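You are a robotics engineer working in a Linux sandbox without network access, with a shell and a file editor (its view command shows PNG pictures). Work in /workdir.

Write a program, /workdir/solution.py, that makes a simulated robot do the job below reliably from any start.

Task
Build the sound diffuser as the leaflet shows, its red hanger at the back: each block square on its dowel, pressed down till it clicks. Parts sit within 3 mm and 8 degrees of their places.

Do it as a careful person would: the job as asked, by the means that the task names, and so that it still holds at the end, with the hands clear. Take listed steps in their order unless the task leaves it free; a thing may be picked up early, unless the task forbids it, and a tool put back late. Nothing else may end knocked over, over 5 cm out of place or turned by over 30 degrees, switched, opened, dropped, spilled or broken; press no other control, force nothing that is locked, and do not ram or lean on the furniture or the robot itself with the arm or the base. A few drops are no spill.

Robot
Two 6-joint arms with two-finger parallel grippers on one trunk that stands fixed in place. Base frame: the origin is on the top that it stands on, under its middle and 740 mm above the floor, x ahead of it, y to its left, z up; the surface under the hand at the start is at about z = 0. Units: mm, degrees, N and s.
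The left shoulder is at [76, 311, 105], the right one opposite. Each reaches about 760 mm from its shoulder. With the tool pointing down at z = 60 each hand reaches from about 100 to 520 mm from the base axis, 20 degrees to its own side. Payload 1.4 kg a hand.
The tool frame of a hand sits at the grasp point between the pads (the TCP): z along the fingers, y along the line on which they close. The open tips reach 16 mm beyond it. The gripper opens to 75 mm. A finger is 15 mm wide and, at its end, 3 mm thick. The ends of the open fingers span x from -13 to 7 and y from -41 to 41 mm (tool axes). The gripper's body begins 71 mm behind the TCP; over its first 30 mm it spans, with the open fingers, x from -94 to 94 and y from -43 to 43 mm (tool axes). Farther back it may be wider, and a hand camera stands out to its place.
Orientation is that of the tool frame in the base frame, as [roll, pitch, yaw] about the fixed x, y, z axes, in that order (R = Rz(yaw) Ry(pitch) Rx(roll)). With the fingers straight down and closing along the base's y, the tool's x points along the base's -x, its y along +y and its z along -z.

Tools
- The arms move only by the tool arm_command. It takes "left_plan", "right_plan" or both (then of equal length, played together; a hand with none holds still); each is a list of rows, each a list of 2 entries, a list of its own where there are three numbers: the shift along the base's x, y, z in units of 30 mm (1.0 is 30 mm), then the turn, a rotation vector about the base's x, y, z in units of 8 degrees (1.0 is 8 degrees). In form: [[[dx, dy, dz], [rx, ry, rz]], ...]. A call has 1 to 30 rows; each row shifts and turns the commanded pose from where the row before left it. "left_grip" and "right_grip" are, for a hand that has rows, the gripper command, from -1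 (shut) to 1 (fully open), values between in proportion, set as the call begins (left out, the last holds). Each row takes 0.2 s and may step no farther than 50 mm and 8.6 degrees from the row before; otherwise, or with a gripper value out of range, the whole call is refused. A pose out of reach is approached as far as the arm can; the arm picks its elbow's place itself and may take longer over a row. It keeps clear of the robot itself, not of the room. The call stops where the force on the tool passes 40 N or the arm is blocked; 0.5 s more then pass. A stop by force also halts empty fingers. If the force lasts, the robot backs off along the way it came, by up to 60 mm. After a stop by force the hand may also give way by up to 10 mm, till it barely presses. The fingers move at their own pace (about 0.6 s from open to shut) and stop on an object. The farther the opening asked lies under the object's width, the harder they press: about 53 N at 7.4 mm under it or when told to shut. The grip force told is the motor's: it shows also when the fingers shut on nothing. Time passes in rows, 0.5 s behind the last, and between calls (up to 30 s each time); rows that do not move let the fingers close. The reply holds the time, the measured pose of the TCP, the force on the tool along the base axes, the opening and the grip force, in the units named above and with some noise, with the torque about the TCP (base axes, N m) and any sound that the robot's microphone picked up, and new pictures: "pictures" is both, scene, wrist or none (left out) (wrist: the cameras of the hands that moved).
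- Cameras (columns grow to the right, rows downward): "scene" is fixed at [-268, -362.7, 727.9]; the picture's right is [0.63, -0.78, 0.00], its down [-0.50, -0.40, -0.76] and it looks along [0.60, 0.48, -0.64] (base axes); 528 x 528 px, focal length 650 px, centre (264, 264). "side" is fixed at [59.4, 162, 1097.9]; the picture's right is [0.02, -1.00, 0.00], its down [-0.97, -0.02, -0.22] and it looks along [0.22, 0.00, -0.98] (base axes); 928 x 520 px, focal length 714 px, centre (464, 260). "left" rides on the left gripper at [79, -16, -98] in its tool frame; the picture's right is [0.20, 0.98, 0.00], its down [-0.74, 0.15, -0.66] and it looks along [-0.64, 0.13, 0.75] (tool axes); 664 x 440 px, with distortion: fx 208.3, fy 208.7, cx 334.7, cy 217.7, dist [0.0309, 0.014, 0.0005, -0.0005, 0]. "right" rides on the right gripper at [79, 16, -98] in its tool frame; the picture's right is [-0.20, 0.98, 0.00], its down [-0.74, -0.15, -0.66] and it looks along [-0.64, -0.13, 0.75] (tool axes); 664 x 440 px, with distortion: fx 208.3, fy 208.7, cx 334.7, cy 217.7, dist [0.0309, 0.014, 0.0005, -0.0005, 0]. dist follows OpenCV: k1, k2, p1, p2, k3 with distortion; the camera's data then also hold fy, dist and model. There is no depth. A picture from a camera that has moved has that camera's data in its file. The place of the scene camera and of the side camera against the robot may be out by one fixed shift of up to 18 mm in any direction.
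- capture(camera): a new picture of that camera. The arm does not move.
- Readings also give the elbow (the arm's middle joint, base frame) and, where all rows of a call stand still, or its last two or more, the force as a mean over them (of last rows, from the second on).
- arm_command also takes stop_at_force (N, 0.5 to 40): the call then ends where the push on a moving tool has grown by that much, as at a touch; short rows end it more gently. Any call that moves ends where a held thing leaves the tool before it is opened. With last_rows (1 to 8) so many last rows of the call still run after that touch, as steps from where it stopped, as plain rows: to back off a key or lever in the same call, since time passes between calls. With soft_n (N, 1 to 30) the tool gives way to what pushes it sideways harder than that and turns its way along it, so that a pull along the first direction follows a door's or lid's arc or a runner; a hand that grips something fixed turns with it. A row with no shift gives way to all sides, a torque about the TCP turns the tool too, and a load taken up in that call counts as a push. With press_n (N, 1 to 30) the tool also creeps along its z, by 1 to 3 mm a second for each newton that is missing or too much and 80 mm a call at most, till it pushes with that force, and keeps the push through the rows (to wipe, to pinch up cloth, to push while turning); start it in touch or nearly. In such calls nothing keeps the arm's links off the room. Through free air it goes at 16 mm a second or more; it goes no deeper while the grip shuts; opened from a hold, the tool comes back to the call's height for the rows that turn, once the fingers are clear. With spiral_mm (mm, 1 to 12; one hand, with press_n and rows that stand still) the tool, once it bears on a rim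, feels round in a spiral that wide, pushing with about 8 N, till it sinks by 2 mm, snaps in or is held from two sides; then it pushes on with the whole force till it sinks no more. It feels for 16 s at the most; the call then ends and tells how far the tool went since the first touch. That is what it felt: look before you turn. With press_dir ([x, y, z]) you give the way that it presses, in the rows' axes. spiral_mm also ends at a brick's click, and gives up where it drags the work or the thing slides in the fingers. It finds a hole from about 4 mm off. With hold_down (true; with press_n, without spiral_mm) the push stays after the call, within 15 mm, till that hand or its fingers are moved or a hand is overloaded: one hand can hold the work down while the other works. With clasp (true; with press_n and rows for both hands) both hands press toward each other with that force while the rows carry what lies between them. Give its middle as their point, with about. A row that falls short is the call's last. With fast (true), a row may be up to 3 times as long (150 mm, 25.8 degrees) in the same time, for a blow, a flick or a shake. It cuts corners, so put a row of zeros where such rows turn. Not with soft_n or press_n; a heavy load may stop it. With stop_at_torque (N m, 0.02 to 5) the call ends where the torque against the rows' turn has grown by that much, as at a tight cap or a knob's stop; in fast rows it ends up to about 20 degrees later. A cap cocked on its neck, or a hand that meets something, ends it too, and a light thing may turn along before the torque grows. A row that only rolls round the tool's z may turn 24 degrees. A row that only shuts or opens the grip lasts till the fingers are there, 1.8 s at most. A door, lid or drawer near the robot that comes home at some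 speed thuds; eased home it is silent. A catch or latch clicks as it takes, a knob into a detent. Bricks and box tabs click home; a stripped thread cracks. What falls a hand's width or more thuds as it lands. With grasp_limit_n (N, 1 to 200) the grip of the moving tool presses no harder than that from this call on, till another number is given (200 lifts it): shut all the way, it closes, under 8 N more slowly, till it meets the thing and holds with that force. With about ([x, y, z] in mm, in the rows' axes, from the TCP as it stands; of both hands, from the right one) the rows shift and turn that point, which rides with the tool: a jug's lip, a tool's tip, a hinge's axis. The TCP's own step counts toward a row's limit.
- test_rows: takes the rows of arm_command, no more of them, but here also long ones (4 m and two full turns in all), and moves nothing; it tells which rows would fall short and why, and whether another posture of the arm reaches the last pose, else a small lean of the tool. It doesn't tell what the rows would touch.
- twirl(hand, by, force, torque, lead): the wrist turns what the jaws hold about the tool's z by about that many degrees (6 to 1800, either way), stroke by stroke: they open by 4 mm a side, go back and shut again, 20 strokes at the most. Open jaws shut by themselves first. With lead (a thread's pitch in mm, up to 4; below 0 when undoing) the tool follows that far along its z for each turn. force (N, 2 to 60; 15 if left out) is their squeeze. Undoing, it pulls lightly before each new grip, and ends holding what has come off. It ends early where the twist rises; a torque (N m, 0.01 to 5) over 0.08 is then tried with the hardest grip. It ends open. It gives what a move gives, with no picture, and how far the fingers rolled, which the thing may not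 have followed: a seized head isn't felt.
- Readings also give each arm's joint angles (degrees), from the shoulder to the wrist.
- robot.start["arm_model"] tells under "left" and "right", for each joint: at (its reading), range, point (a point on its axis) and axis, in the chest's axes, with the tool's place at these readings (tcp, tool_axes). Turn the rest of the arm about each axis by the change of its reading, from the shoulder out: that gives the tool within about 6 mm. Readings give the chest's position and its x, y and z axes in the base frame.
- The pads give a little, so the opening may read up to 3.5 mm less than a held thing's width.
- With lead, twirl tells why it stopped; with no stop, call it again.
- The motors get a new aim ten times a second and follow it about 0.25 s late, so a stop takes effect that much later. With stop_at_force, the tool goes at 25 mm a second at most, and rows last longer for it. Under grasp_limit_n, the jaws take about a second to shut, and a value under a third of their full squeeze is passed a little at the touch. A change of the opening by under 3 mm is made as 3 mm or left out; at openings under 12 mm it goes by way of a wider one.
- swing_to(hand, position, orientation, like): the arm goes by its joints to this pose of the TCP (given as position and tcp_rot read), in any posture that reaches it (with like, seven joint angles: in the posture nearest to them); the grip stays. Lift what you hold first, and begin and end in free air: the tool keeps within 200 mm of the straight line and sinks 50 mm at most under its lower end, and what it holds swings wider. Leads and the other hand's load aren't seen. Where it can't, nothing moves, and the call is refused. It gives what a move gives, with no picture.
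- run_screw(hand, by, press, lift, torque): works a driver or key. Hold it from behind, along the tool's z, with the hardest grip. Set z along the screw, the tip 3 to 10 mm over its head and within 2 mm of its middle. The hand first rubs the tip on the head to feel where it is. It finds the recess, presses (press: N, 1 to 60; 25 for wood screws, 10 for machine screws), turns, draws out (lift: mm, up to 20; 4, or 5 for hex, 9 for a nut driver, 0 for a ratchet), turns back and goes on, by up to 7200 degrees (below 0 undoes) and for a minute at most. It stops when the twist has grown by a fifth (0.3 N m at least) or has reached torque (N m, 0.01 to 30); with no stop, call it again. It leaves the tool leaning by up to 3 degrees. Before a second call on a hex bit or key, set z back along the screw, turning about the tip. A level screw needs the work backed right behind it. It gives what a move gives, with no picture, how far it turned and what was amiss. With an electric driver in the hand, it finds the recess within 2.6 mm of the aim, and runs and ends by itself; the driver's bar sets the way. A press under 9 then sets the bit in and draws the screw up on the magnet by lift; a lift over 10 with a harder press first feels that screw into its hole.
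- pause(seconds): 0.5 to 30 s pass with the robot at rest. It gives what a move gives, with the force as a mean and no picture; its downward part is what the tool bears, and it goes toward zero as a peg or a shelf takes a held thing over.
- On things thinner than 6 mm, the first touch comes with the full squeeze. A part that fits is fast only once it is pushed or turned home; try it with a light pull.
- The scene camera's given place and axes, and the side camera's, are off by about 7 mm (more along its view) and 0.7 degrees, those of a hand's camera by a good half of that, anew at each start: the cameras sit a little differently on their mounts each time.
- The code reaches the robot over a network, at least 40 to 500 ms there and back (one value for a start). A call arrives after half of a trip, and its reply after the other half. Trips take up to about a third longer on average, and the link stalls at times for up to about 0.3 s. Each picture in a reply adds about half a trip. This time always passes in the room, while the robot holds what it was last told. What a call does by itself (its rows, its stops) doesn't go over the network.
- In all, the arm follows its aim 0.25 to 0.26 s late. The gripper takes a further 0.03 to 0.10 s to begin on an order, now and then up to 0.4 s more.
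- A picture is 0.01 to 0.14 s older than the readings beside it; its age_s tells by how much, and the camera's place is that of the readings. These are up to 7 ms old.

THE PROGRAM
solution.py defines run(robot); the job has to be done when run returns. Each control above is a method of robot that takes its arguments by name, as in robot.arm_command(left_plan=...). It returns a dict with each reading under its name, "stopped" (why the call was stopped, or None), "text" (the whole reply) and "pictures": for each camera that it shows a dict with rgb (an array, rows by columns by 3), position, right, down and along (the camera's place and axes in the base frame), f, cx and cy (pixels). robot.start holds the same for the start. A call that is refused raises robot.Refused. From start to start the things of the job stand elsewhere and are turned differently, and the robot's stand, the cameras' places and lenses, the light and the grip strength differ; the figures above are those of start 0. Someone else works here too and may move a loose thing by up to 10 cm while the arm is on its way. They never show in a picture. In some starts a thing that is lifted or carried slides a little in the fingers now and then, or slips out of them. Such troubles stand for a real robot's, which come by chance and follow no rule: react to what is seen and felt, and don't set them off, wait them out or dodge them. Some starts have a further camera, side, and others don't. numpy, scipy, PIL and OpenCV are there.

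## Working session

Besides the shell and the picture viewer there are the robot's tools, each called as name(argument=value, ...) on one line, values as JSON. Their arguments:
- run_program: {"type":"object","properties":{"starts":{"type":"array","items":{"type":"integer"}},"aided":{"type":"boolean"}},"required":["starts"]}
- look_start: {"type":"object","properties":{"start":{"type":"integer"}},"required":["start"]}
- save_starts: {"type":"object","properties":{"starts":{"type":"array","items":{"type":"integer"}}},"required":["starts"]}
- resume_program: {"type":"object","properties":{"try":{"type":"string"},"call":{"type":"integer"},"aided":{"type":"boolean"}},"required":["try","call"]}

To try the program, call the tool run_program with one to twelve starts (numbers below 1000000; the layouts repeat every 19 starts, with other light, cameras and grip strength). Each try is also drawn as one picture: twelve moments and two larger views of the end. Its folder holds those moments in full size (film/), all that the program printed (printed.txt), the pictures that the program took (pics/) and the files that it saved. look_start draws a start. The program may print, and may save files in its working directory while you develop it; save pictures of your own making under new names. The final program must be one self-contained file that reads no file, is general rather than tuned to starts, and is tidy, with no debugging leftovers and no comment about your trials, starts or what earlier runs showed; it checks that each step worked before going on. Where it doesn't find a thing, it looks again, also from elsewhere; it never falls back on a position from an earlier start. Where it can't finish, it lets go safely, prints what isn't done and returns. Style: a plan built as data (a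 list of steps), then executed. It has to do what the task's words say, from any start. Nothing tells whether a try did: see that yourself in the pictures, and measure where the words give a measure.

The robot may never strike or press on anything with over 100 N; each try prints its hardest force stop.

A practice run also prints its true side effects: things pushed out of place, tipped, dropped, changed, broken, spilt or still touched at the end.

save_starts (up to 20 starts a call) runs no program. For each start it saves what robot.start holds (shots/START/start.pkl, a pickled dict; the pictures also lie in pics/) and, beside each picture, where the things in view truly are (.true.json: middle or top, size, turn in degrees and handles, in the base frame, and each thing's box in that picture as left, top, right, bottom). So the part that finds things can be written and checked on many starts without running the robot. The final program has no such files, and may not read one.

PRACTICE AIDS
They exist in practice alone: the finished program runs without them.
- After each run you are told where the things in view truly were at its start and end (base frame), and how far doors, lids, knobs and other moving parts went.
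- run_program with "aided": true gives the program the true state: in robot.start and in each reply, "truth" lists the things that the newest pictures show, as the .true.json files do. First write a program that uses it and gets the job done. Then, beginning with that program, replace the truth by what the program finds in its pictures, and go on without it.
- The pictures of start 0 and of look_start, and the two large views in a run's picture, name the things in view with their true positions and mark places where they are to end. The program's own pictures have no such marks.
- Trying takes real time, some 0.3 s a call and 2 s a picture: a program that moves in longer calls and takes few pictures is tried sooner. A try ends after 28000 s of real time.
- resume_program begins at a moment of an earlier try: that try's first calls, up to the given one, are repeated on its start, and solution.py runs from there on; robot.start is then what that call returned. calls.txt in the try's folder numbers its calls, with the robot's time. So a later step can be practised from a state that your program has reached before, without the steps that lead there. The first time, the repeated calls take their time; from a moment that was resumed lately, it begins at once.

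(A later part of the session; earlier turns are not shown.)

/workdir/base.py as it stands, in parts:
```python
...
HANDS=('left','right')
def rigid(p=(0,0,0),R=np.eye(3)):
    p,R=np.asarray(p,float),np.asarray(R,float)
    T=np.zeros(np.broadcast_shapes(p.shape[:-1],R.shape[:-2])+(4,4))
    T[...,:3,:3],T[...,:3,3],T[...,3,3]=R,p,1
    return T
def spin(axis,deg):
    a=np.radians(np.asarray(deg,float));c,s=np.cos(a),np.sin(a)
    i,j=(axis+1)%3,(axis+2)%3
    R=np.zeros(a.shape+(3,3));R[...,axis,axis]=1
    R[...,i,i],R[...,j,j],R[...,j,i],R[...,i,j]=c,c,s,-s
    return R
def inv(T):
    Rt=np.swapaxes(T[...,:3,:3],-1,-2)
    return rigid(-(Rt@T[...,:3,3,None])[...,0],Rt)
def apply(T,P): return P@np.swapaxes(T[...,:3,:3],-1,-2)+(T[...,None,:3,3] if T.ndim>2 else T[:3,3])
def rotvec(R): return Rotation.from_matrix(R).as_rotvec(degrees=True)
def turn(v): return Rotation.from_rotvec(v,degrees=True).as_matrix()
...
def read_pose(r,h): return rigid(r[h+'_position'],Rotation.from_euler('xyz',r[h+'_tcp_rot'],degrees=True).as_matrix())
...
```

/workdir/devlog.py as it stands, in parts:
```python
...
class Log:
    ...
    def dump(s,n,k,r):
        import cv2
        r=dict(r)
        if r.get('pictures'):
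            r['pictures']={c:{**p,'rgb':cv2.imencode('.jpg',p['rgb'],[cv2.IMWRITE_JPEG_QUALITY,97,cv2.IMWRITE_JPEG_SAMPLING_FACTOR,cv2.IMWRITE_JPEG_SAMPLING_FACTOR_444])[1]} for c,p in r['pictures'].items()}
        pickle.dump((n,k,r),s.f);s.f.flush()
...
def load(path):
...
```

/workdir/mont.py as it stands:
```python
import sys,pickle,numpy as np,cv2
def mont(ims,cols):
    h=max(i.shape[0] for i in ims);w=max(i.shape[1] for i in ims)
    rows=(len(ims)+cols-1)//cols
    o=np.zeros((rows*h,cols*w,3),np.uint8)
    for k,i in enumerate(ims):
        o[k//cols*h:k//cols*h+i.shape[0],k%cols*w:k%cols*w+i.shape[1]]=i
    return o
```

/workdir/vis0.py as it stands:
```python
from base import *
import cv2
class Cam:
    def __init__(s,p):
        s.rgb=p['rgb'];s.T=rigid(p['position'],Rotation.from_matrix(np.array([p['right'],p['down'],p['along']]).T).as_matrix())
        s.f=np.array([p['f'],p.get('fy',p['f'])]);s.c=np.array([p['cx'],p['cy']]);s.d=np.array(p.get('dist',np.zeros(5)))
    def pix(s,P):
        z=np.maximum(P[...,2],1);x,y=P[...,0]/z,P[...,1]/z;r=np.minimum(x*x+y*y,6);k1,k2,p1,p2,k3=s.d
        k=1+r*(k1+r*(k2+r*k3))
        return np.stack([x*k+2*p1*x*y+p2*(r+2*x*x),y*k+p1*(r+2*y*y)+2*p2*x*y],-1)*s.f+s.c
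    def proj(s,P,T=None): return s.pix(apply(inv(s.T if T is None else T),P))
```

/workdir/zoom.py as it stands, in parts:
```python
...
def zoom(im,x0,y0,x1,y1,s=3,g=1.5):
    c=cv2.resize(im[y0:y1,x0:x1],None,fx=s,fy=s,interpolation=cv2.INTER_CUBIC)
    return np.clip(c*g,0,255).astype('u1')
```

View /workdir/tmp/a.png

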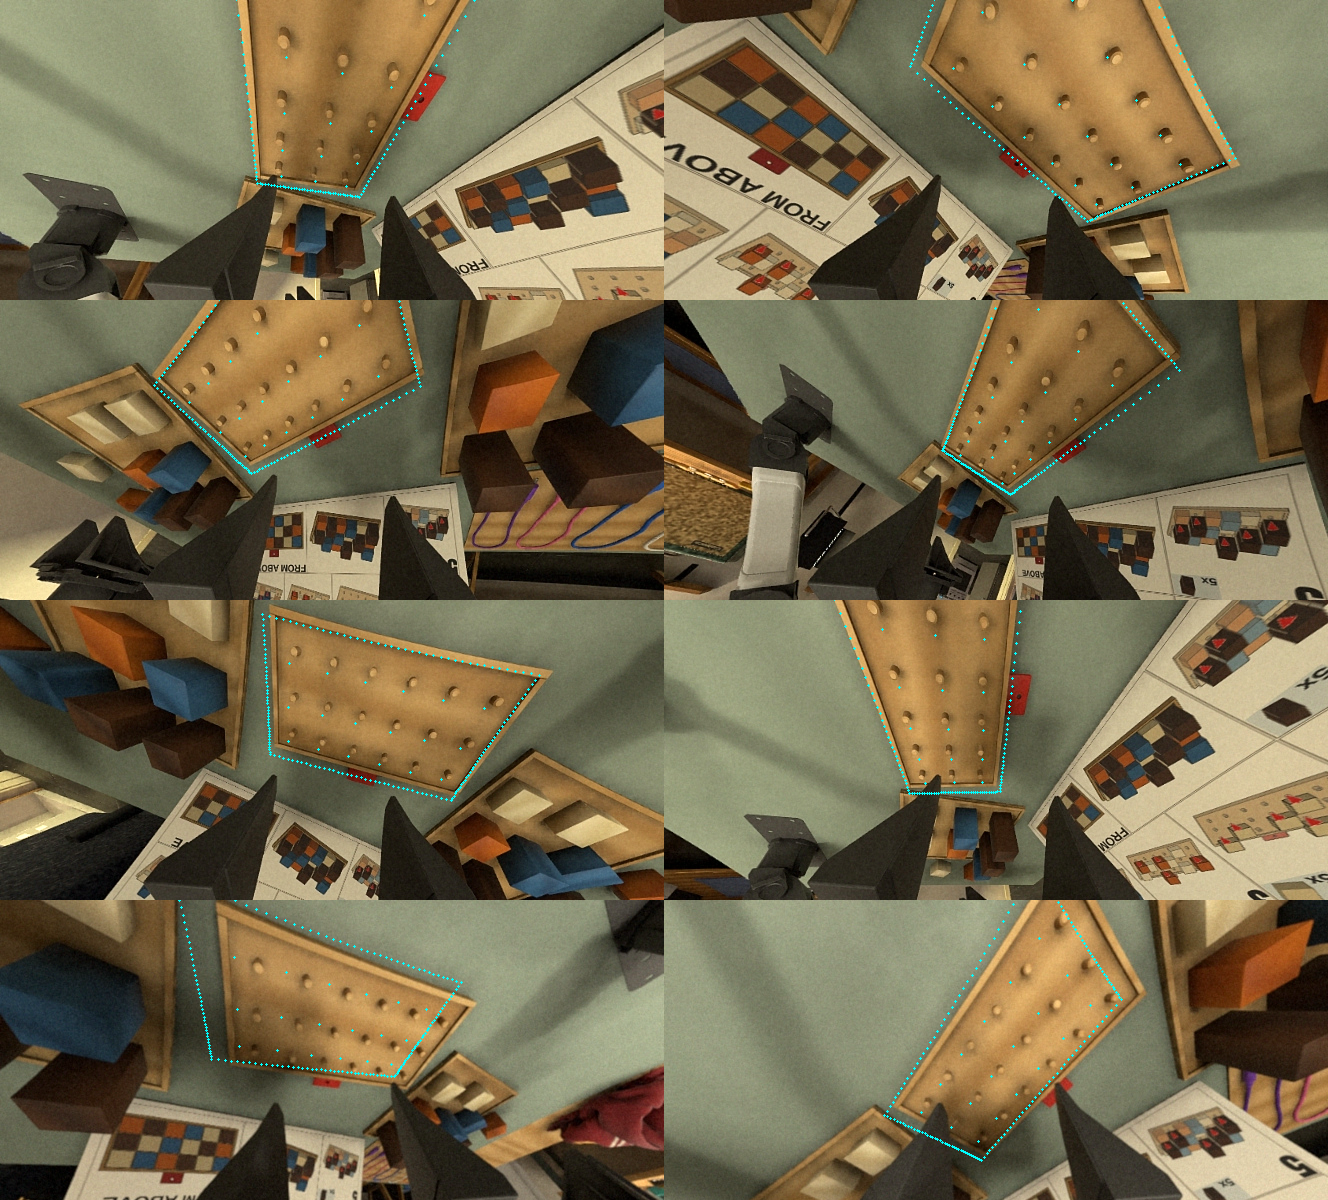

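```bash
cd /workdir; cat > t2.py <<'E'
from vis0 import *;from mont import *
ims=[];H=np.zeros((300,300,3));cnt=np.zeros((300,300))
for s in range(20):
    st=pickle.load(open(f'shots/{s}/start.pkl','rb'));o=[]
    for h in HANDS:
        I=cv2.GaussianBlur(st['pictures'][h]['rgb'].astype('f4'),(0,0),1.)[:240]
        Lg=np.log(I+2);a=Lg[...,0]-Lg[...,1];b=Lg[...,1]-Lg[...,2]
        m=(a<0.06)&(a>-.3)&(b>0)&(b<.45)&(I[...,1]>50)
        t=np.median(I[m],0);ta,tb=np.median(a[m]),np.median(b[m]);o.append((t.round(),round(float(ta),2),round(float(tb),2),round(float(np.std(a[m])),3),round(float(np.std(b[m])),3)))
        x=np.clip((a-ta+1)*120,0,299).astype(int);y=np.clip((b-tb+1)*120,0,299).astype(int)
        k=I.max(-1)>25
        np.add.at(H,(y[k],x[k]),I[k]/t[1]*120);np.add.at(cnt,(y[k],x[k]),1)
        if h=='left':ims.append(st['pictures'][h]['rgb'][::2,::2,::-1])
    print(s,*o[0],'|',*o[1])
A=H/np.maximum(cnt,1)[...,None];B=np.clip(np.log1p(cnt)/9,0,1)[...,None]*np.ones(3)*255
o=cv2.resize(np.hstack([A[...,::-1],B]),None,fx=2.2,fy=2.2,interpolation=0).clip(0,255).astype('u1')
cv2.imwrite('tmp/a.png',np.vstack([mont(ims[:12],4)[:,:1320],o]))
E
python3 t2.py
```

```text
0 [ 97. 101.  85.] -0.04 0.17 0.011 0.012 | [88. 92. 77.] -0.04 0.18 0.018 0.023
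1 [114. 115.  91.] -0.01 0.23 0.007 0.007 | [88. 89. 67.] -0.01 0.28 0.012 0.017
2 [112. 119.  98.] -0.06 0.19 0.015 0.014 | [84. 87. 71.] -0.03 0.21 0.019 0.028
3 [97. 98. 78.] -0.01 0.23 0.007 0.009 | [112. 109.  85.] 0.03 0.25 0.012 0.02
4 [85. 83. 64.] 0.03 0.26 0.01 0.016 | [79. 75. 56.] 0.05 0.29 0.017 0.032
5 [108. 109.  89.] -0.01 0.2 0.009 0.011 | [84. 85. 66.] -0.0 0.25 0.013 0.02
6 [100. 103.  79.] -0.02 0.25 0.014 0.018 | [68. 68. 52.] -0.0 0.26 0.015 0.022
7 [96. 90. 69.] 0.06 0.27 0.006 0.016 | [92. 88. 67.] 0.04 0.27 0.008 0.016
8 [105. 110.  93.] -0.04 0.17 0.023 0.015 | [80. 82. 66.] -0.02 0.2 0.025 0.034
9 [90. 93. 72.] -0.03 0.24 0.015 0.018 | [79. 81. 63.] -0.02 0.23 0.018 0.03
10 [93. 94. 72.] -0.01 0.26 0.01 0.016 | [72. 72. 53.] -0.0 0.29 0.012 0.025
11 [119. 114.  88.] 0.04 0.25 0.006 0.011 | [94. 92. 72.] 0.02 0.24 0.011 0.015
12 [121. 120.  94.] 0.01 0.24 0.007 0.01 | [97. 95. 72.] 0.02 0.27 0.012 0.019
13 [92. 91. 70.] 0.01 0.25 0.006 0.011 | [99. 95. 72.] 0.04 0.27 0.009 0.017
14 [97. 95. 72.] 0.02 0.27 0.011 0.023 | [89. 86. 63.] 0.04 0.3 0.013 0.026
15 [80. 85. 66.] -0.05 0.25 0.023 0.018 | [71. 70. 52.] 0.02 0.29 0.019 0.032
numpy/_core/fromnumeric.py:3860: RuntimeWarning: Mean of empty slice.
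  return _methods._mean(a, axis=axis, dtype=dtype,
numpy/_core/_methods.py:136: RuntimeWarning: invalid value encountered in divide
  ret = um.true_divide(
numpy/_core/_methods.py:144: RuntimeWarning: invalid value encountered in divide
  ret = ret.dtype.type(ret / rcount)
numpy/_core/_methods.py:222: RuntimeWarning: Degrees of freedom <= 0 for slice
  ret = _var(a, axis=axis, dtype=dtype, out=out, ddof=ddof,
numpy/_core/_methods.py:180: RuntimeWarning: invalid value encountered in divide
  arrmean = um.true_divide(arrmean, div, out=arrmean,
numpy/_core/_methods.py:214: RuntimeWarning: invalid value encountered in divide
  ret = ret.dtype.type(ret / rcount)
/workdir/t2.py:10: RuntimeWarning: invalid value encountered in cast
  x=np.clip((a-ta+1)*120,0,299).astype(int);y=np.clip((b-tb+1)*120,0,299).astype(int)
Traceback (most recent call last):
  File "/workdir/t2.py", line 12, in <module>
    np.add.at(H,(y[k],x[k]),I[k]/t[1]*120);np.add.at(cnt,(y[k],x[k]),1)
    ~~~~~~~~~^^^^^^^^^^^^^^^^^^^^^^^^^^^^^
IndexError: index -9223372036854775808 is out of bounds for axis 0 with size 300
```

View /workdir/tmp/a.png

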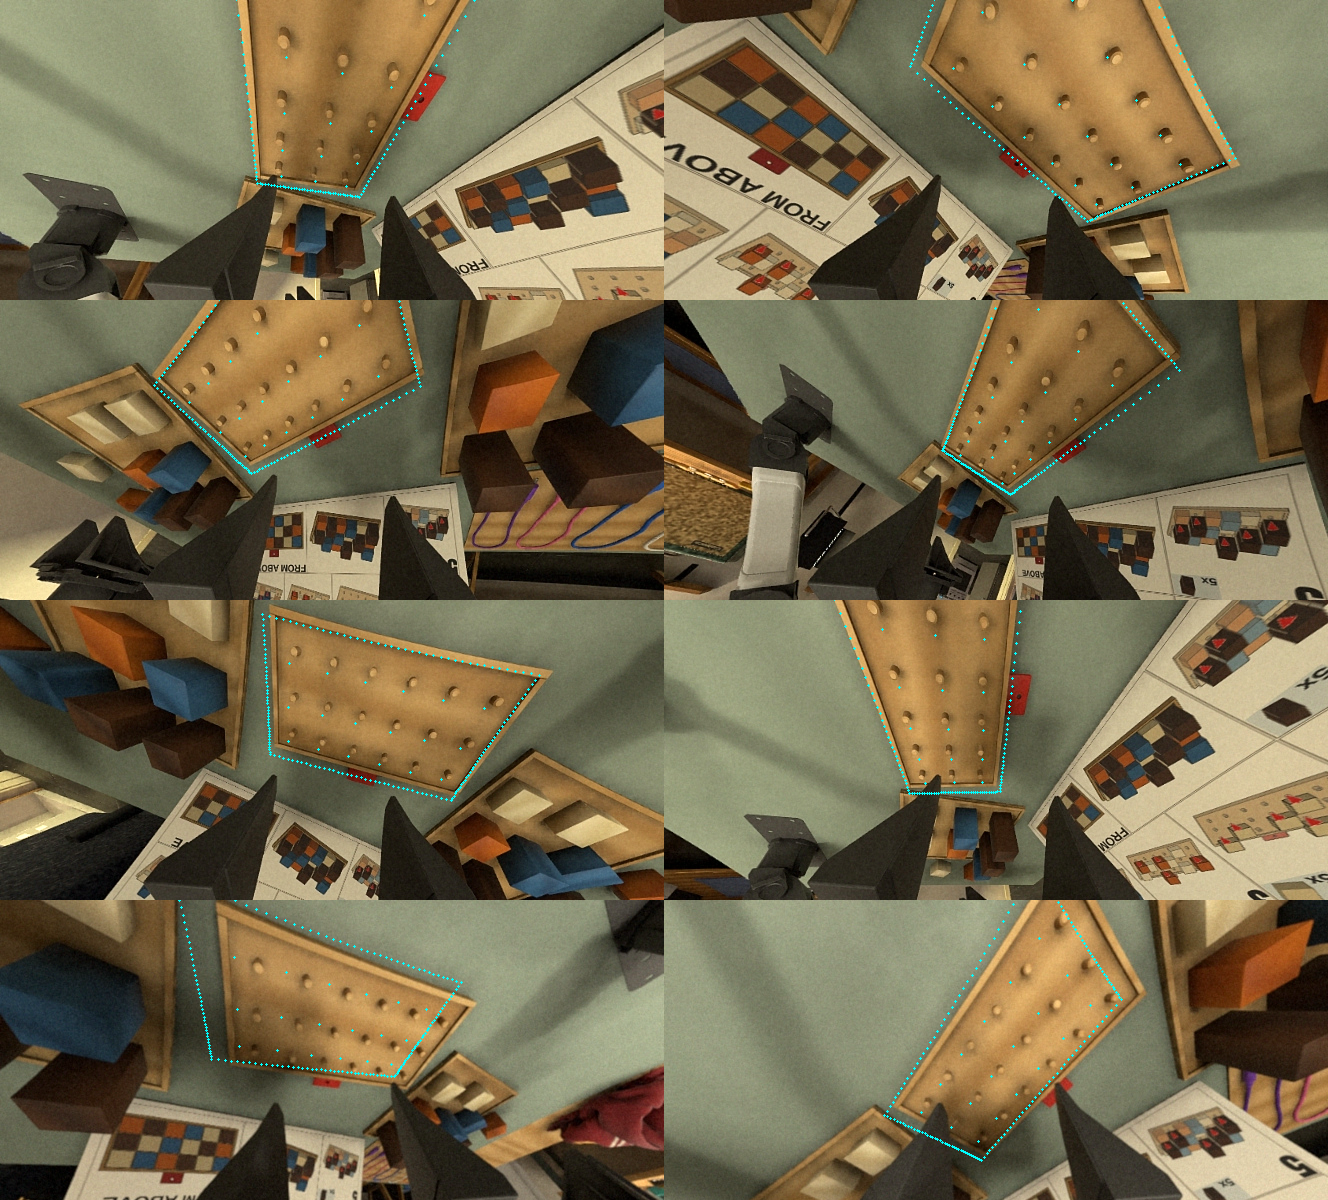

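```bash
cd /workdir; rm tmp/a.png; sed -i 's/a<0.06/a<0.16/; s/print(s,\*o\[0\]/if s>14:print(s,*o[0]/; s/np.vstack(\[mont(ims\[:12\],4)\[:,:1320\],o\])/o/' t2.py; python3 t2.py
```

```text
15 [82. 86. 67.] -0.05 0.25 0.054 0.038 | [72. 70. 52.] 0.02 0.29 0.033 0.035
16 [100. 103.  81.] -0.03 0.24 0.024 0.025 | [109.  96.  68.] 0.13 0.34 0.008 0.014
17 [95. 95. 75.] 0.0 0.23 0.018 0.017 | [74. 74. 58.] 0.01 0.24 0.039 0.038
18 [106. 104.  83.] 0.01 0.22 0.015 0.017 | [81. 79. 61.] 0.04 0.25 0.023 0.026
19 [110. 109.  86.] 0.01 0.23 0.014 0.013 | [86. 88. 71.] -0.03 0.21 0.038 0.028
```

View /workdir/tmp/a.png

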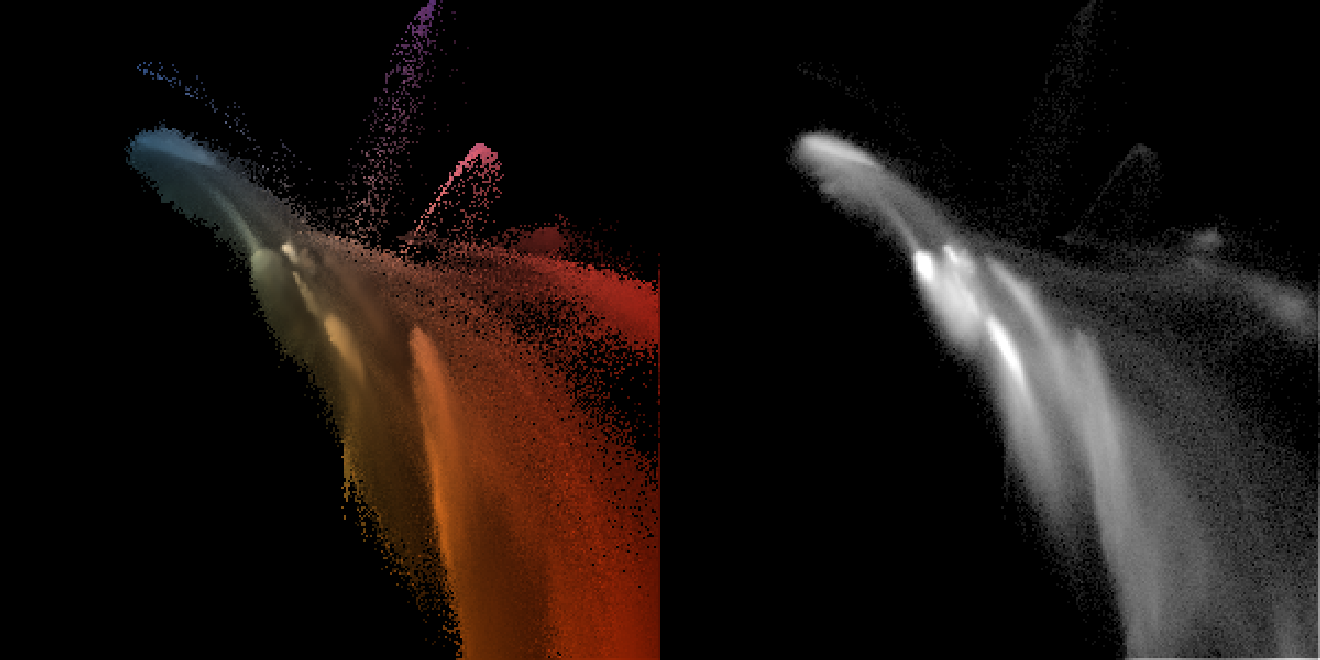

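```bash
cd /workdir; cat >> vis0.py <<'E'
    def prep(s):
        s.I=s.rgb.astype('f4');B=cv2.GaussianBlur(s.I,(0,0),.8);Lg=np.log(B+2);a=Lg[...,0]-Lg[...,1];b=Lg[...,1]-Lg[...,2]
        m=(a<.16)&(a>-.3)&(b>0)&(b<.45)&(B[...,1]>45);m[240:]=0
        ta=np.percentile(a[m],25);m&=a<ta+.04;a=a-np.median(a[m]);b=b-np.median(b[m])
        s.wood=(np.exp(-((a-.31-.12*(b-.3))/.09)**4-((b-.45)/.35)**4)).astype('f4')
        s.green=np.exp(-(a/.09)**4-((b-.05)/.25)**4).astype('f4')
        s.B=cv2.GaussianBlur(s.I,(0,0),.6)
        return s
def samp(I,u):
    sh=u.shape[:-1];u=u.reshape(-1,2).astype('f4');n=len(u);w=1000;pad=np.zeros((-n%w,2),'f4')
    o=cv2.remap(I,np.vstack([u,pad]).reshape(-1,w,2),None,cv2.INTER_LINEAR,borderMode=cv2.BORDER_CONSTANT)
    return o.reshape((-1,)+I.shape[2:])[:n].reshape(sh+I.shape[2:])
def nudge(T,d,c):
    R=turn(d[...,3:]);return rigid(c-R@c+d[...,:3],R)@T
E
cat > t3.py <<'E'
from vis0 import *;from devlog import load;from mont import mont
import pickle,sys
from scipy.optimize import least_squares
G=dict(hx=133.,hy=71.5,rim=6.,zr=18.,zf=12.,pitch=41.,zd=28.,rd=3.)
def feats(G,eye):
    P,D,K=[],[],[]
    def add(p,d,k):P.append(p);D.append(np.broadcast_to(d,p.shape));K.extend([k]*len(p))
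    h=np.array([G['hx'],G['hy']])
    for ax in (0,1):
      for sg in(-1,1):
        n=np.zeros(3);n[ax]=sg;d=np.cross([0,0,1],n);t=np.linspace(-.93,.93,40 if ax else 22)[:,None]
        if ax==1 and sg==1:t=t[abs(t[:,0])>.2]
        out=eye@n>h[ax]
        add(n*h[ax]+d*t*h[1-ax]+[0,0,0 if out else G['zr']],d,'low' if out else 'top')
        if eye@n>h[ax]+50:add(n*h[ax]+d*t*h[1-ax]+[0,0,G['zr']],d,'crease')
        add(n*(h[ax]-G['rim'])+d*t*(h[1-ax]-G['rim'])+[0,0,G['zr']],d,'inner')
    a=np.arange(10)*np.pi/5;c=np.c_[np.cos(a),np.sin(a),0*a]
    for i in range(6):
      for j in range(3):add(c*G['rd']+[G['pitch']*(i-2.5),G['pitch']*(j-1),G['zd']],np.cross([0,0,1],c),'dowel')
    return np.vstack(P),np.vstack(D),np.array(K)
def free(u): return (u[...,0]>6)&(u[...,0]<657)&(u[...,1]>6)&(u[...,1]<172+np.clip(abs(u[...,0]-335)-90,0,300)*.6)
def normals(c,T,P,D):
    u=c.proj(P,T);t=c.proj(P+D*.5,T)-u;t/=np.linalg.norm(t,axis=1)[:,None]+1e-9
    return u,np.c_[-t[:,1],t[:,0]],t
def coarse(c,T,rng):
    P,D,K=feats(G,T[:3,3]);k=(K=='low')|(K=='top');P,D=P[k],D[k];O=np.cross(D,[0,0,1])
    sig=np.array([10,10,10,3,3,3.]);tc=apply(T,np.array([0,0,125.]))
    for it,w in enumerate([14,12,10,8,6,5,4,3,3,2]):
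        d=rng.normal(size=(800,6))*sig;d[0]=0;Ts=nudge(T,d,tc);E=cv2.GaussianBlur(c.wood-c.green,(0,0),w/2.5)
        a,b=c.proj(P-O*w,Ts),c.proj(P+O*w,Ts);ok=free(a)&free(b)
        sc=((samp(E,a)-samp(E,b)-.6)*ok).sum(1);o=np.argsort(-sc)[:20];T=nudge(T,d[o].mean(0),tc);sig=sig*.75
    return T
def match(c,T,R):
    P,D,K=feats(G,T[:3,3]);u,n,t=normals(c,T,P,D);ok=free(u)&(apply(inv(T),P)[:,2]>20)
    s=np.arange(-R-2,R+2.1,.5);U=u[:,None]+n[:,None]*s[:,None]
    C=sum(samp(c.B,U+t[:,None]*k*np.where(K=='dowel',.3,1)[:,None,None]) for k in(-1.5,0,1.5))/3
    g=(C[:,2:]-C[:,:-2]);m=C[:,1:-1].mean(-1)+10;lum=g.mean(-1)/m;ch=((g[...,0]-g[...,1])/m)
    sc=np.where((K=='inner')[:,None],lum,np.where(((K=='top')|(K=='low'))[:,None],np.maximum(-ch,0)*2+abs(lum)*.5,-lum))
    w=sc*np.exp(-.5*(s[1:-1]/R*1.5)**2);pk=(sc[:,1:-1]>=sc[:,2:])&(sc[:,1:-1]>sc[:,:-2]);i=np.argmax(w[:,1:-1]*pk,1)+1;r=np.arange(len(i))
    a,b,cc=sc[r,i-1],sc[r,i],sc[r,i+1];off=s[1:-1][i]+.25*(a-cc)/np.minimum(a-2*b+cc,-1e-6)
    ok&=(b>.04)&(abs(off)<R)
    return ok,u+n*off[:,None],n,K
def fit(c,T,Rs=(5,3,2,2),dow=1):
    for R in Rs:
        ok,U,n,K=match(c,T,R);P=feats(G,T[:3,3])[0];eye=T[:3,3].copy();ok&=(K!='dowel')|(dow>0)
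        f=lambda d:np.r_[((c.proj(P,nudge(T,d,eye))-U)*n).sum(1)[ok],d/[30,30,30,10,10,10]]
        o=least_squares(f,np.zeros(6),loss='cauchy',f_scale=R/4);T=nudge(T,o.x,eye)
    return T,(ok,U,n,K,eye),o.fun
if __name__=='__main__':
  V=[]
  for run,Pn in(('006_start9',rigid((311,82,0),spin(2,-76))),):
    Pn=Pn@rigid((0,-12.5,0))
    for n,k,r in load(f'runs/{run}/log.pkl')[1:]:
      for h,p in r['pictures'].items():
        c=Cam(p).prep();T0=inv(Pn)@c.T
        if np.hypot(*T0[:2,3])>200:continue
        T=coarse(c,T0,np.random.default_rng(0));T,m,f=fit(c,T,dow=0);V.append([c,T,h,r,T0,m]);print(h,np.round(T[:3,3]-T0[:3,3],1),rotvec(T[:3,:3]@T0[:3,:3].T).round(1),len(f),np.median(abs(f)).round(2))
  pickle.dump(V,open('tmp/V.pkl','wb'))
  ims=[]
  for c,T,*_ in V[:2]+V[-2:]:
    im=cv2.resize(c.rgb[:250,100:600,::-1],None,fx=2,fy=2)
    for u in c.proj(feats(G,T[:3,3])[0],T):
        if abs(u).max()<2000:cv2.circle(im,tuple(np.round((u-[100,0])*2+.5).astype(int)),1,(255,255,0),-1)
    ims.append(im)
  cv2.imwrite('tmp/a.png',mont(ims,2))
E
time python3 t3.py
```

```text
left [-7.3  1.1  5.3] [-0.3 -1.   0.8] 91 0.07
left [-4.1 -4.7  4.7] [ 1.8 -2.5  0.5] 125 0.21
left [10.5 -4.7  7.2] [2.1 0.9 0.5] 164 0.24
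left [ 3.7 -5.9  5.3] [2.5 0.1 0.5] 158 0.16
left [-21.2   1.   -1.2] [ 1.1 -4.9  0.8] 203 0.25
left [-3.5 -8.7  6.1] [ 2.2 -0.9  0.8] 104 0.09
left [-1.2 -3.6  4.2] [ 1.8 -0.9  0.4] 139 0.1
left [  0.  -25.3  -4.7] [ 7.1 -0.4  0.8] 122 0.2
left [ 3.3 -1.1 -1. ] [ 2.1 -0.4  0.7] 149 0.13
left [-14.7  -5.7  -6.1] [ 2.7 -3.5  0.9] 166 0.24
left [  6.1 -12.3  -3.8] [ 3.7 -1.   0.8] 145 0.27
left [-9.5 -3.9  1. ] [ 2.  -3.2  0.6] 154 0.15
left [5.1 0.9 3.6] [ 0.5 -0.9  0.8] 117 0.07
left [11.9 12.7 19. ] [-2.5 -1.2  0.7] 116 0.06
left [4.2 4.  5.6] [-0.5 -0.7  0.5] 112 0.05
left [-6.9 -7.6  2.8] [ 2.8 -2.   0.6] 131 0.19
left [-2.9 -3.4  4.5] [ 1.8 -0.9  0.5] 128 0.11
left [1.8 1.1 0.7] [ 1.5 -1.   0.7] 138 0.08
left [-0.7  7.6 10.4] [-0.7 -1.   0.7] 121 0.08
left [ -9.1 -22.   26.3] [ 7.8 -0.4  0.2] 97 0.08
left [ 8.5 -4.4  4.3] [1.9 0.6 0.4] 176 0.19
right [-6.7 10.9 10.8] [-4.3 -6.6  0.7] 180 0.22
right [ 6.6  5.1 -1.5] [-2.7 -3.   1.7] 129 0.13
right [-9.8 -3.   0.9] [-1.2 -6.4  0.2] 210 0.2
right [ 5.9 -1.3 -4.3] [-1.  -4.5  0.5] 251 0.24
right [2.7 1.7 4.2] [-1.5 -4.2  1.3] 157 0.18
right [ 1.9 11.6 11. ] [-3.9 -5.4  0.9] 152 0.23
right [-0.2  3.6 -2.7] [-2.8 -2.5  1.6] 103 0.07
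right [10.4 18.8  5.5] [-4.9 -3.4  1.2] 116 0.12
right [ 4.3 -7.6 -9.1] [ 0.4 -3.2  1.1] 113 0.31
right [3.9 5.5 5.1] [-2.6 -4.4  1. ] 164 0.2
real	0m9.851s
user	0m8.369s
sys	0m1.190s
```

```bash
cd /workdir; cat > t4.py <<'E'
from t3 import *
import t3
from scipy.sparse import lil_matrix
V=pickle.load(open('tmp/V.pkl','rb'))
keys=['hy','rim','zr','pitch','zd','rd']
for it in range(7):
    for v in V: v[1],v[5],_=fit(v[0],v[1],Rs=(4,3,2.5) if it<4 else (2,),dow=1)
    def f(x,show=False):
        g=dict(G);g.update(zip(keys,x[:len(keys)]));o=[];KK=[]
        for i,(c,T,h,r,T0,(ok,U,n,K,eye)) in enumerate(V):
            d=x[len(keys)+6*i:][:6];P=feats(g,eye)[0]
            if len(P)!=len(U):o.append(np.zeros(ok.sum()));KK.append(K[ok]);continue
            o.append(((c.proj(P,nudge(T,d,eye))-U)*n).sum(1)[ok]);KK.append(K[ok])
        if show:
            o,KK=np.concatenate(o),np.concatenate(KK)
            print({str(k):(int((KK==k).sum()),float(np.median(o[KK==k]).round(2)),float(np.median(abs(o[KK==k])).round(2))) for k in set(KK)});return
        return np.concatenate(o)
    x=np.r_[[G[k] for k in keys],np.zeros(6*len(V))];N=[v[5][0].sum() for v in V];S=lil_matrix((sum(N),len(x)));S[:,:len(keys)]=1;a=0
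    for i,m in enumerate(N):S[a:a+m,len(keys)+6*i:len(keys)+6*i+6]=1;a+=m
    o=least_squares(f,x,jac_sparsity=S,loss='soft_l1',f_scale=.4,x_scale='jac',max_nfev=25);f(o.x,True);G.update(zip(keys,o.x));print({k:round(float(v),2) for k,v in G.items()})
    for i,v in enumerate(V):v[1]=nudge(v[1],o.x[len(keys)+6*i:][:6],v[5][4])
pickle.dump(V,open('tmp/V2.pkl','wb'))
ims=[]
for c,T,*_ in V[2:4]+V[7:8]+V[-2:-1]:
    im=cv2.resize(c.rgb[:250,140:560,::-1],None,fx=2,fy=2)
    for u in c.proj(feats(G,T[:3,3])[0],T):
        if abs(u).max()<2000:cv2.circle(im,tuple(np.round((u-[140,0])*2+.5).astype(int)),1,(255,255,0),-1)
    ims.append(im)
cv2.imwrite('tmp/a.png',mont(ims,2))
E
time python3 t4.py
```

```text
{'top': (1676, -0.05, 0.14), 'crease': (72, 0.1, 0.14), 'low': (339, 0.14, 0.23), 'dowel': (3342, -0.08, 0.39), 'inner': (2105, 0.02, 0.12)}
{'hx': 133.0, 'hy': 70.05, 'rim': 5.83, 'zr': 14.16, 'zf': 12.0, 'pitch': 41.76, 'zd': 22.19, 'rd': 3.27}
{'top': (1703, -0.05, 0.13), 'crease': (80, 0.15, 0.16), 'low': (349, 0.14, 0.25), 'dowel': (4056, -0.06, 0.33), 'inner': (2174, 0.01, 0.13)}
{'hx': 133.0, 'hy': 69.81, 'rim': 5.8, 'zr': 14.09, 'zf': 12.0, 'pitch': 42.01, 'zd': 21.51, 'rd': 3.47}
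{'top': (1707, -0.05, 0.13), 'crease': (80, 0.15, 0.15), 'low': (349, 0.14, 0.28), 'dowel': (4077, -0.05, 0.34), 'inner': (2175, 0.0, 0.12)}
{'hx': 133.0, 'hy': 69.81, 'rim': 5.8, 'zr': 14.1, 'zf': 12.0, 'pitch': 42.03, 'zd': 21.51, 'rd': 3.49}
{'top': (1707, -0.05, 0.13), 'crease': (80, 0.14, 0.14), 'low': (349, 0.14, 0.26), 'dowel': (4082, -0.05, 0.34), 'inner': (2175, 0.0, 0.12)}
{'hx': 133.0, 'hy': 69.81, 'rim': 5.8, 'zr': 14.12, 'zf': 12.0, 'pitch': 42.03, 'zd': 21.53, 'rd': 3.49}
{'top': (1707, -0.05, 0.13), 'crease': (80, 0.13, 0.14), 'low': (349, 0.14, 0.26), 'dowel': (4058, -0.04, 0.34), 'inner': (2175, 0.0, 0.12)}
{'hx': 133.0, 'hy': 69.81, 'rim': 5.8, 'zr': 14.13, 'zf': 12.0, 'pitch': 42.03, 'zd': 21.54, 'rd': 3.49}
{'top': (1707, -0.05, 0.13), 'crease': (80, 0.13, 0.15), 'low': (348, 0.13, 0.26), 'dowel': (4056, -0.04, 0.34), 'inner': (2175, 0.0, 0.12)}
{'hx': 133.0, 'hy': 69.81, 'rim': 5.81, 'zr': 14.15, 'zf': 12.0, 'pitch': 42.03, 'zd': 21.57, 'rd': 3.49}
{'top': (1707, -0.05, 0.13), 'crease': (80, 0.14, 0.14), 'low': (348, 0.14, 0.25), 'dowel': (4056, -0.05, 0.34), 'inner': (2175, 0.0, 0.12)}
{'hx': 133.0, 'hy': 69.81, 'rim': 5.81, 'zr': 14.17, 'zf': 12.0, 'pitch': 42.03, 'zd': 21.59, 'rd': 3.49}
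real	0m25.302s
user	0m24.482s
sys	0m0.824s
```

```bash
cd /workdir; cat > t5.py <<'E'
from t3 import *
np.set_printoptions(precision=2,suppress=True,linewidth=200)
V=pickle.load(open('tmp/V2.pkl','rb'))
Pn0=rigid((311,82,0),spin(2,-76))@rigid((0,-14,0))
for h in HANDS:
    W=[v for v in V if v[2]==h]
    q=np.array([ik(h,read_pose(v[3],h)) for v in W]);M=np.array([inv(read_pose(v[3],h))@v[0].T for v in W]);Tm=np.array([v[1] for v in W])
    def f(x,show=0):
        C=fk(h,q+x[:6])@rigid(x[6:9],turn(x[9:12]))@M
        Pn=Pn0@rigid(x[12:15],spin(2,x[15]));T=Pn@Tm
        tc=lambda A:(A@np.array([0,0,125,1.]))[:,:3]
        e=np.c_[tc(T)-tc(C),rotvec(T[:,:3,:3]@np.swapaxes(C[:,:3,:3],1,2))]
        if show:print(e.std(0));print(np.c_[e,q]) if show>1 else 0
        return np.r_[(e/[1,1,1,.3,.3,.3]).ravel(),x/[3,3,3,3,3,3,3,3,3,.5,.5,.5,.5,.5,10,.5]]
    o=least_squares(f,np.zeros(16),loss='soft_l1');print(h,o.x);f(o.x,2)
E
python3 t5.py
```

```text
left [-0.6  -0.71  1.18 -1.93  0.3  -0.41 -1.9  -0.05 -3.69 -0.05 -0.09 -0.01  0.25  0.27  4.63 -0.69]
[0.76 0.68 0.73 0.25 0.25 0.16]
[[  -0.22    0.42   -0.7     0.26   -0.07    0.2   -45.7     5.23    6.82   60.53   -3.04   27.51]
 [  -0.97   -0.54   -1.1    -0.34    0.22   -0.24  -38.43   14.66   -5.82   71.4     9.3   -80.26]
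 [  -0.06   -0.17    0.45   -0.11   -0.16   -0.11  -23.15    5.86   -5.49   77.56   -7.78    4.97]
 [  -0.76    0.04    0.77    0.05   -0.31   -0.03  -21.14   -4.49    8.33   74.67  -27.22   31.72]
 [   0.95    0.74   -0.55   -0.01   -0.03    0.21  -34.08   14.66  -16.15   82.96   -7.3   -46.66]
 [   0.4    -0.5    -1.47    0.04    0.37    0.25  -40.15   10.82  -11.08   77.47   -0.85   43.64]
 [  -1.     -1.93    0.35    0.91   -0.31   -0.13  -35.64   11.03    1.13   74.78   -6.32  -80.31]
 [   1.21    0.88    0.8    -0.26   -0.01   -0.04  -21.51    4.09    1.97   80.85   -7.9   -67.54]
 [   0.18    0.43    0.15   -0.1    -0.14   -0.04  -19.19   11.85   -5.54   80.41  -12.38  -14.95]
 [   0.38    1.      0.46    0.07   -0.2     0.19  -25.35    3.51    1.79   75.91  -12.49  -47.84]
 [  -0.68    0.52   -0.     -0.05   -0.08    0.17  -41.69    7.3    -2.06   72.24    9.6   -13.44]
 [  -0.65   -0.44   -0.94    0.09   -0.21   -0.11  -35.63   17.87  -16.25   78.95   -1.12  -52.78]
 [   1.39   -0.23   -0.92   -0.05    0.44    0.33  -35.8    14.08   -8.83   81.76    1.06   26.78]
 [  -0.01    0.3     0.71   -0.16    0.1     0.11  -42.35   -5.71    9.31   74.77   15.15  -97.69]
 [   0.     -0.22   -0.39    0.36    0.1     0.01  -38.58    7.53    4.82   74.16   -6.78   24.76]
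 [  -0.19   -0.     -0.18   -0.03    0.09   -0.18  -29.96    8.26    3.18   69.96   -6.89  -81.14]
 [   0.12   -0.02    0.14    0.02    0.1    -0.17  -27.98    3.48    5.53   65.01   -7.8    21.61]
 [  -0.36    1.3     1.37   -0.19   -0.25    0.01  -28.25   -8.74   18.38   61.44    0.74  -39.28]
 [   1.51   -0.13   -0.47    0.23    0.57    0.12  -40.61    6.14   -1.73   74.21    6.69 -108.14]
 [  -0.75   -0.65    0.19    0.18   -0.41    0.05  -26.57   16.5   -10.14   80.71  -15.93   68.65]
 [  -1.08   -0.18    0.87   -0.02   -0.26   -0.25  -25.12   -3.2    10.94   62.93  -16.18  -12.05]]
right [-0.95  1.69  1.64  0.32 -0.82 -0.45  2.96  1.33  0.16  0.31  0.37 -0.04  0.15 -0.28 -7.5  -1.98]
[0.93 0.62 1.03 0.17 0.36 0.17]
[[ -0.17  -0.76  -0.14  -0.03  -0.34  -0.06  51.55  22.26 -22.74  72.23   6.96  10.37]
 [  0.72   0.33   0.75  -0.16  -0.25   0.22  47.97  24.64 -17.68  71.85  11.99  73.25]
 [  0.12  -0.32  -1.15   0.25  -0.21  -0.13  49.64  21.65 -18.04  76.68  -2.14  35.84]
 [ -0.68  -0.96  -2.48  -0.13  -0.72  -0.09  51.19   4.13   0.54  55.36   2.49  12.87]
 [ -0.28   1.28   0.84  -0.09   0.14   0.1   43.85  36.99 -43.47  81.1   15.79 -12.47]
 [ -0.32   0.45  -0.69  -0.19   0.15   0.02  49.8   14.83 -15.98  68.4    9.89 -21.85]
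 [ -1.05   0.05   0.91   0.21   0.16   0.27  41.8   26.5  -24.64  76.74   3.09  76.03]
 [  2.36   0.04  -0.05   0.19   0.64  -0.24  54.42  27.07 -22.4   70.73   3.06 -38.2 ]
 [  1.     0.52   0.89  -0.07   0.17   0.18  43.96  29.58 -21.94  66.22  10.06  54.87]
 [  0.58   0.35  -0.08  -0.26   0.16  -0.2   45.02  26.22 -26.95  74.33  10.05  -9.36]]
```

View /workdir/tmp/a.png

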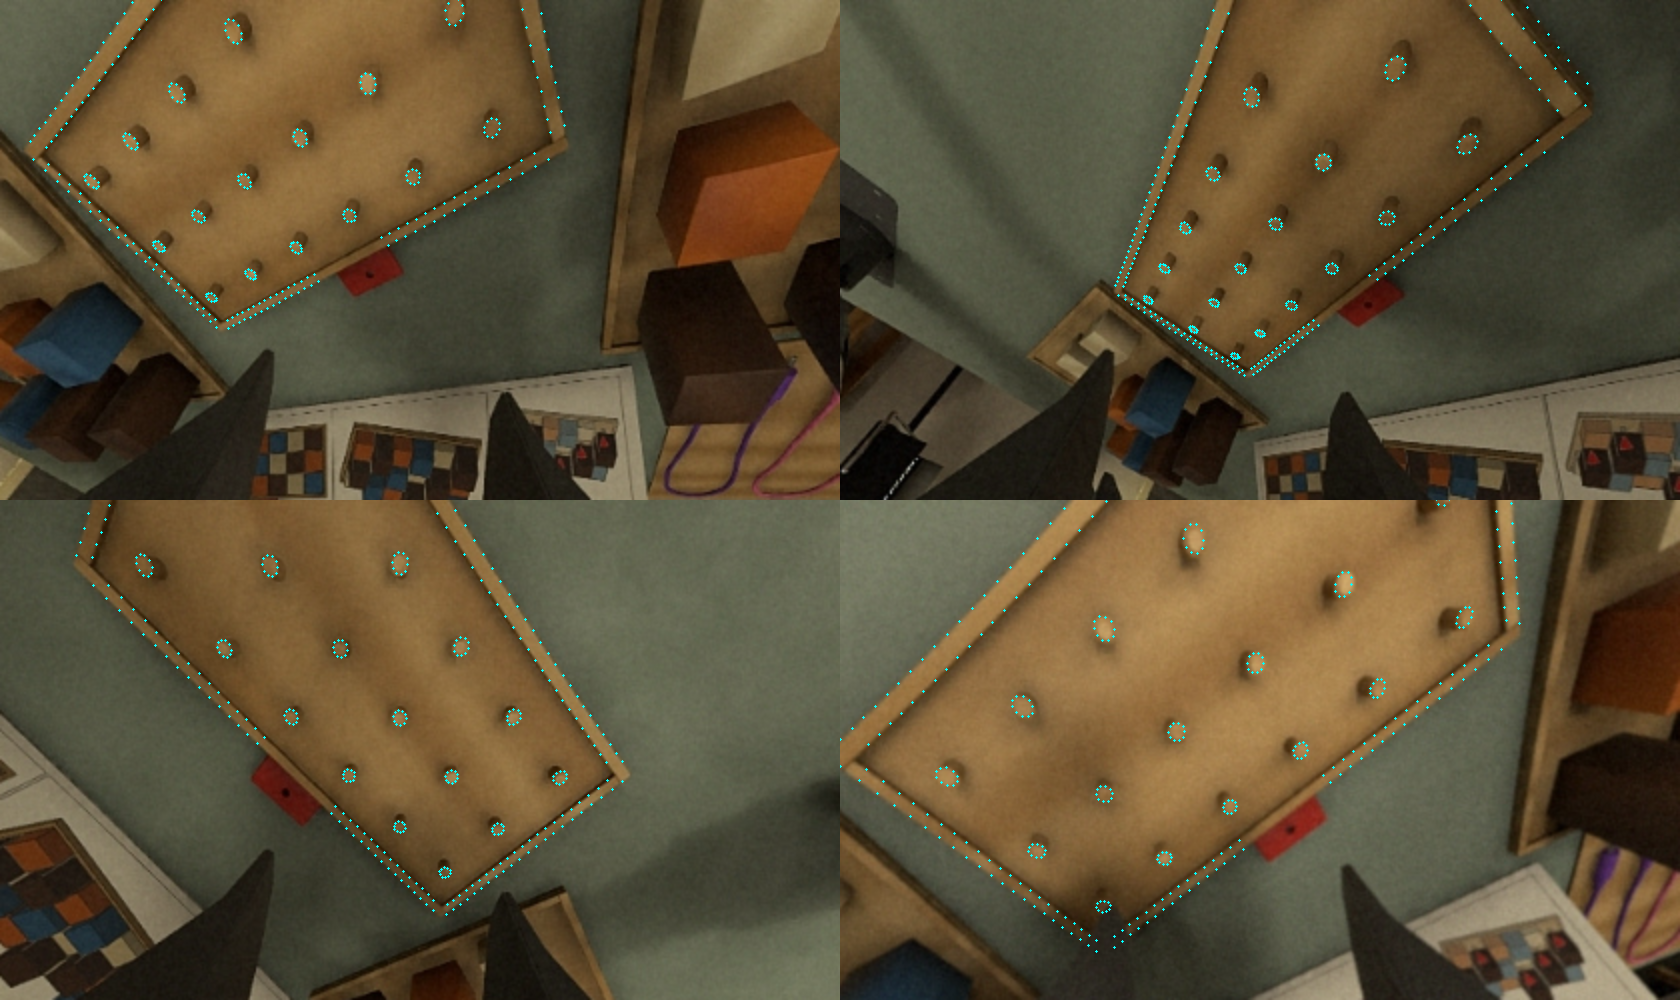

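```bash
cd /workdir
python3 -c "
from mont import *;from zoom import *
d='runs/003_start0/pics/'
a=np.vstack([zoom(cv2.imread(d+n+'_left.png'),100,160,540,400,2,2.6) for n in('012','053')])
st=pickle.load(open('shots/7/start.pkl','rb'));b=zoom(st['pictures']['scene']['rgb'][:,:,::-1],360,130,520,290,3,2.2)
st=pickle.load(open('shots/4/start.pkl','rb'));c=zoom(st['pictures']['scene']['rgb'][:,:,::-1],270,20,430,180,3,2.2)
cv2.imwrite('tmp/a.png',np.hstack([a,np.vstack([b,c])]))
"; python3 -c "
from PIL import Image;import glob
print([(f,Image.open(f).size) for f in sorted(glob.glob('/workdir/runs/006_start9/film/*'))[-4:]])"
```

```text
[('/workdir/runs/006_start9/film/08_105s.png', (640, 400)), ('/workdir/runs/006_start9/film/09_119s.png', (640, 400)), ('/workdir/runs/006_start9/film/10_136s.png', (640, 400)), ('/workdir/runs/006_start9/film/11_144s.png', (640, 400))]
```

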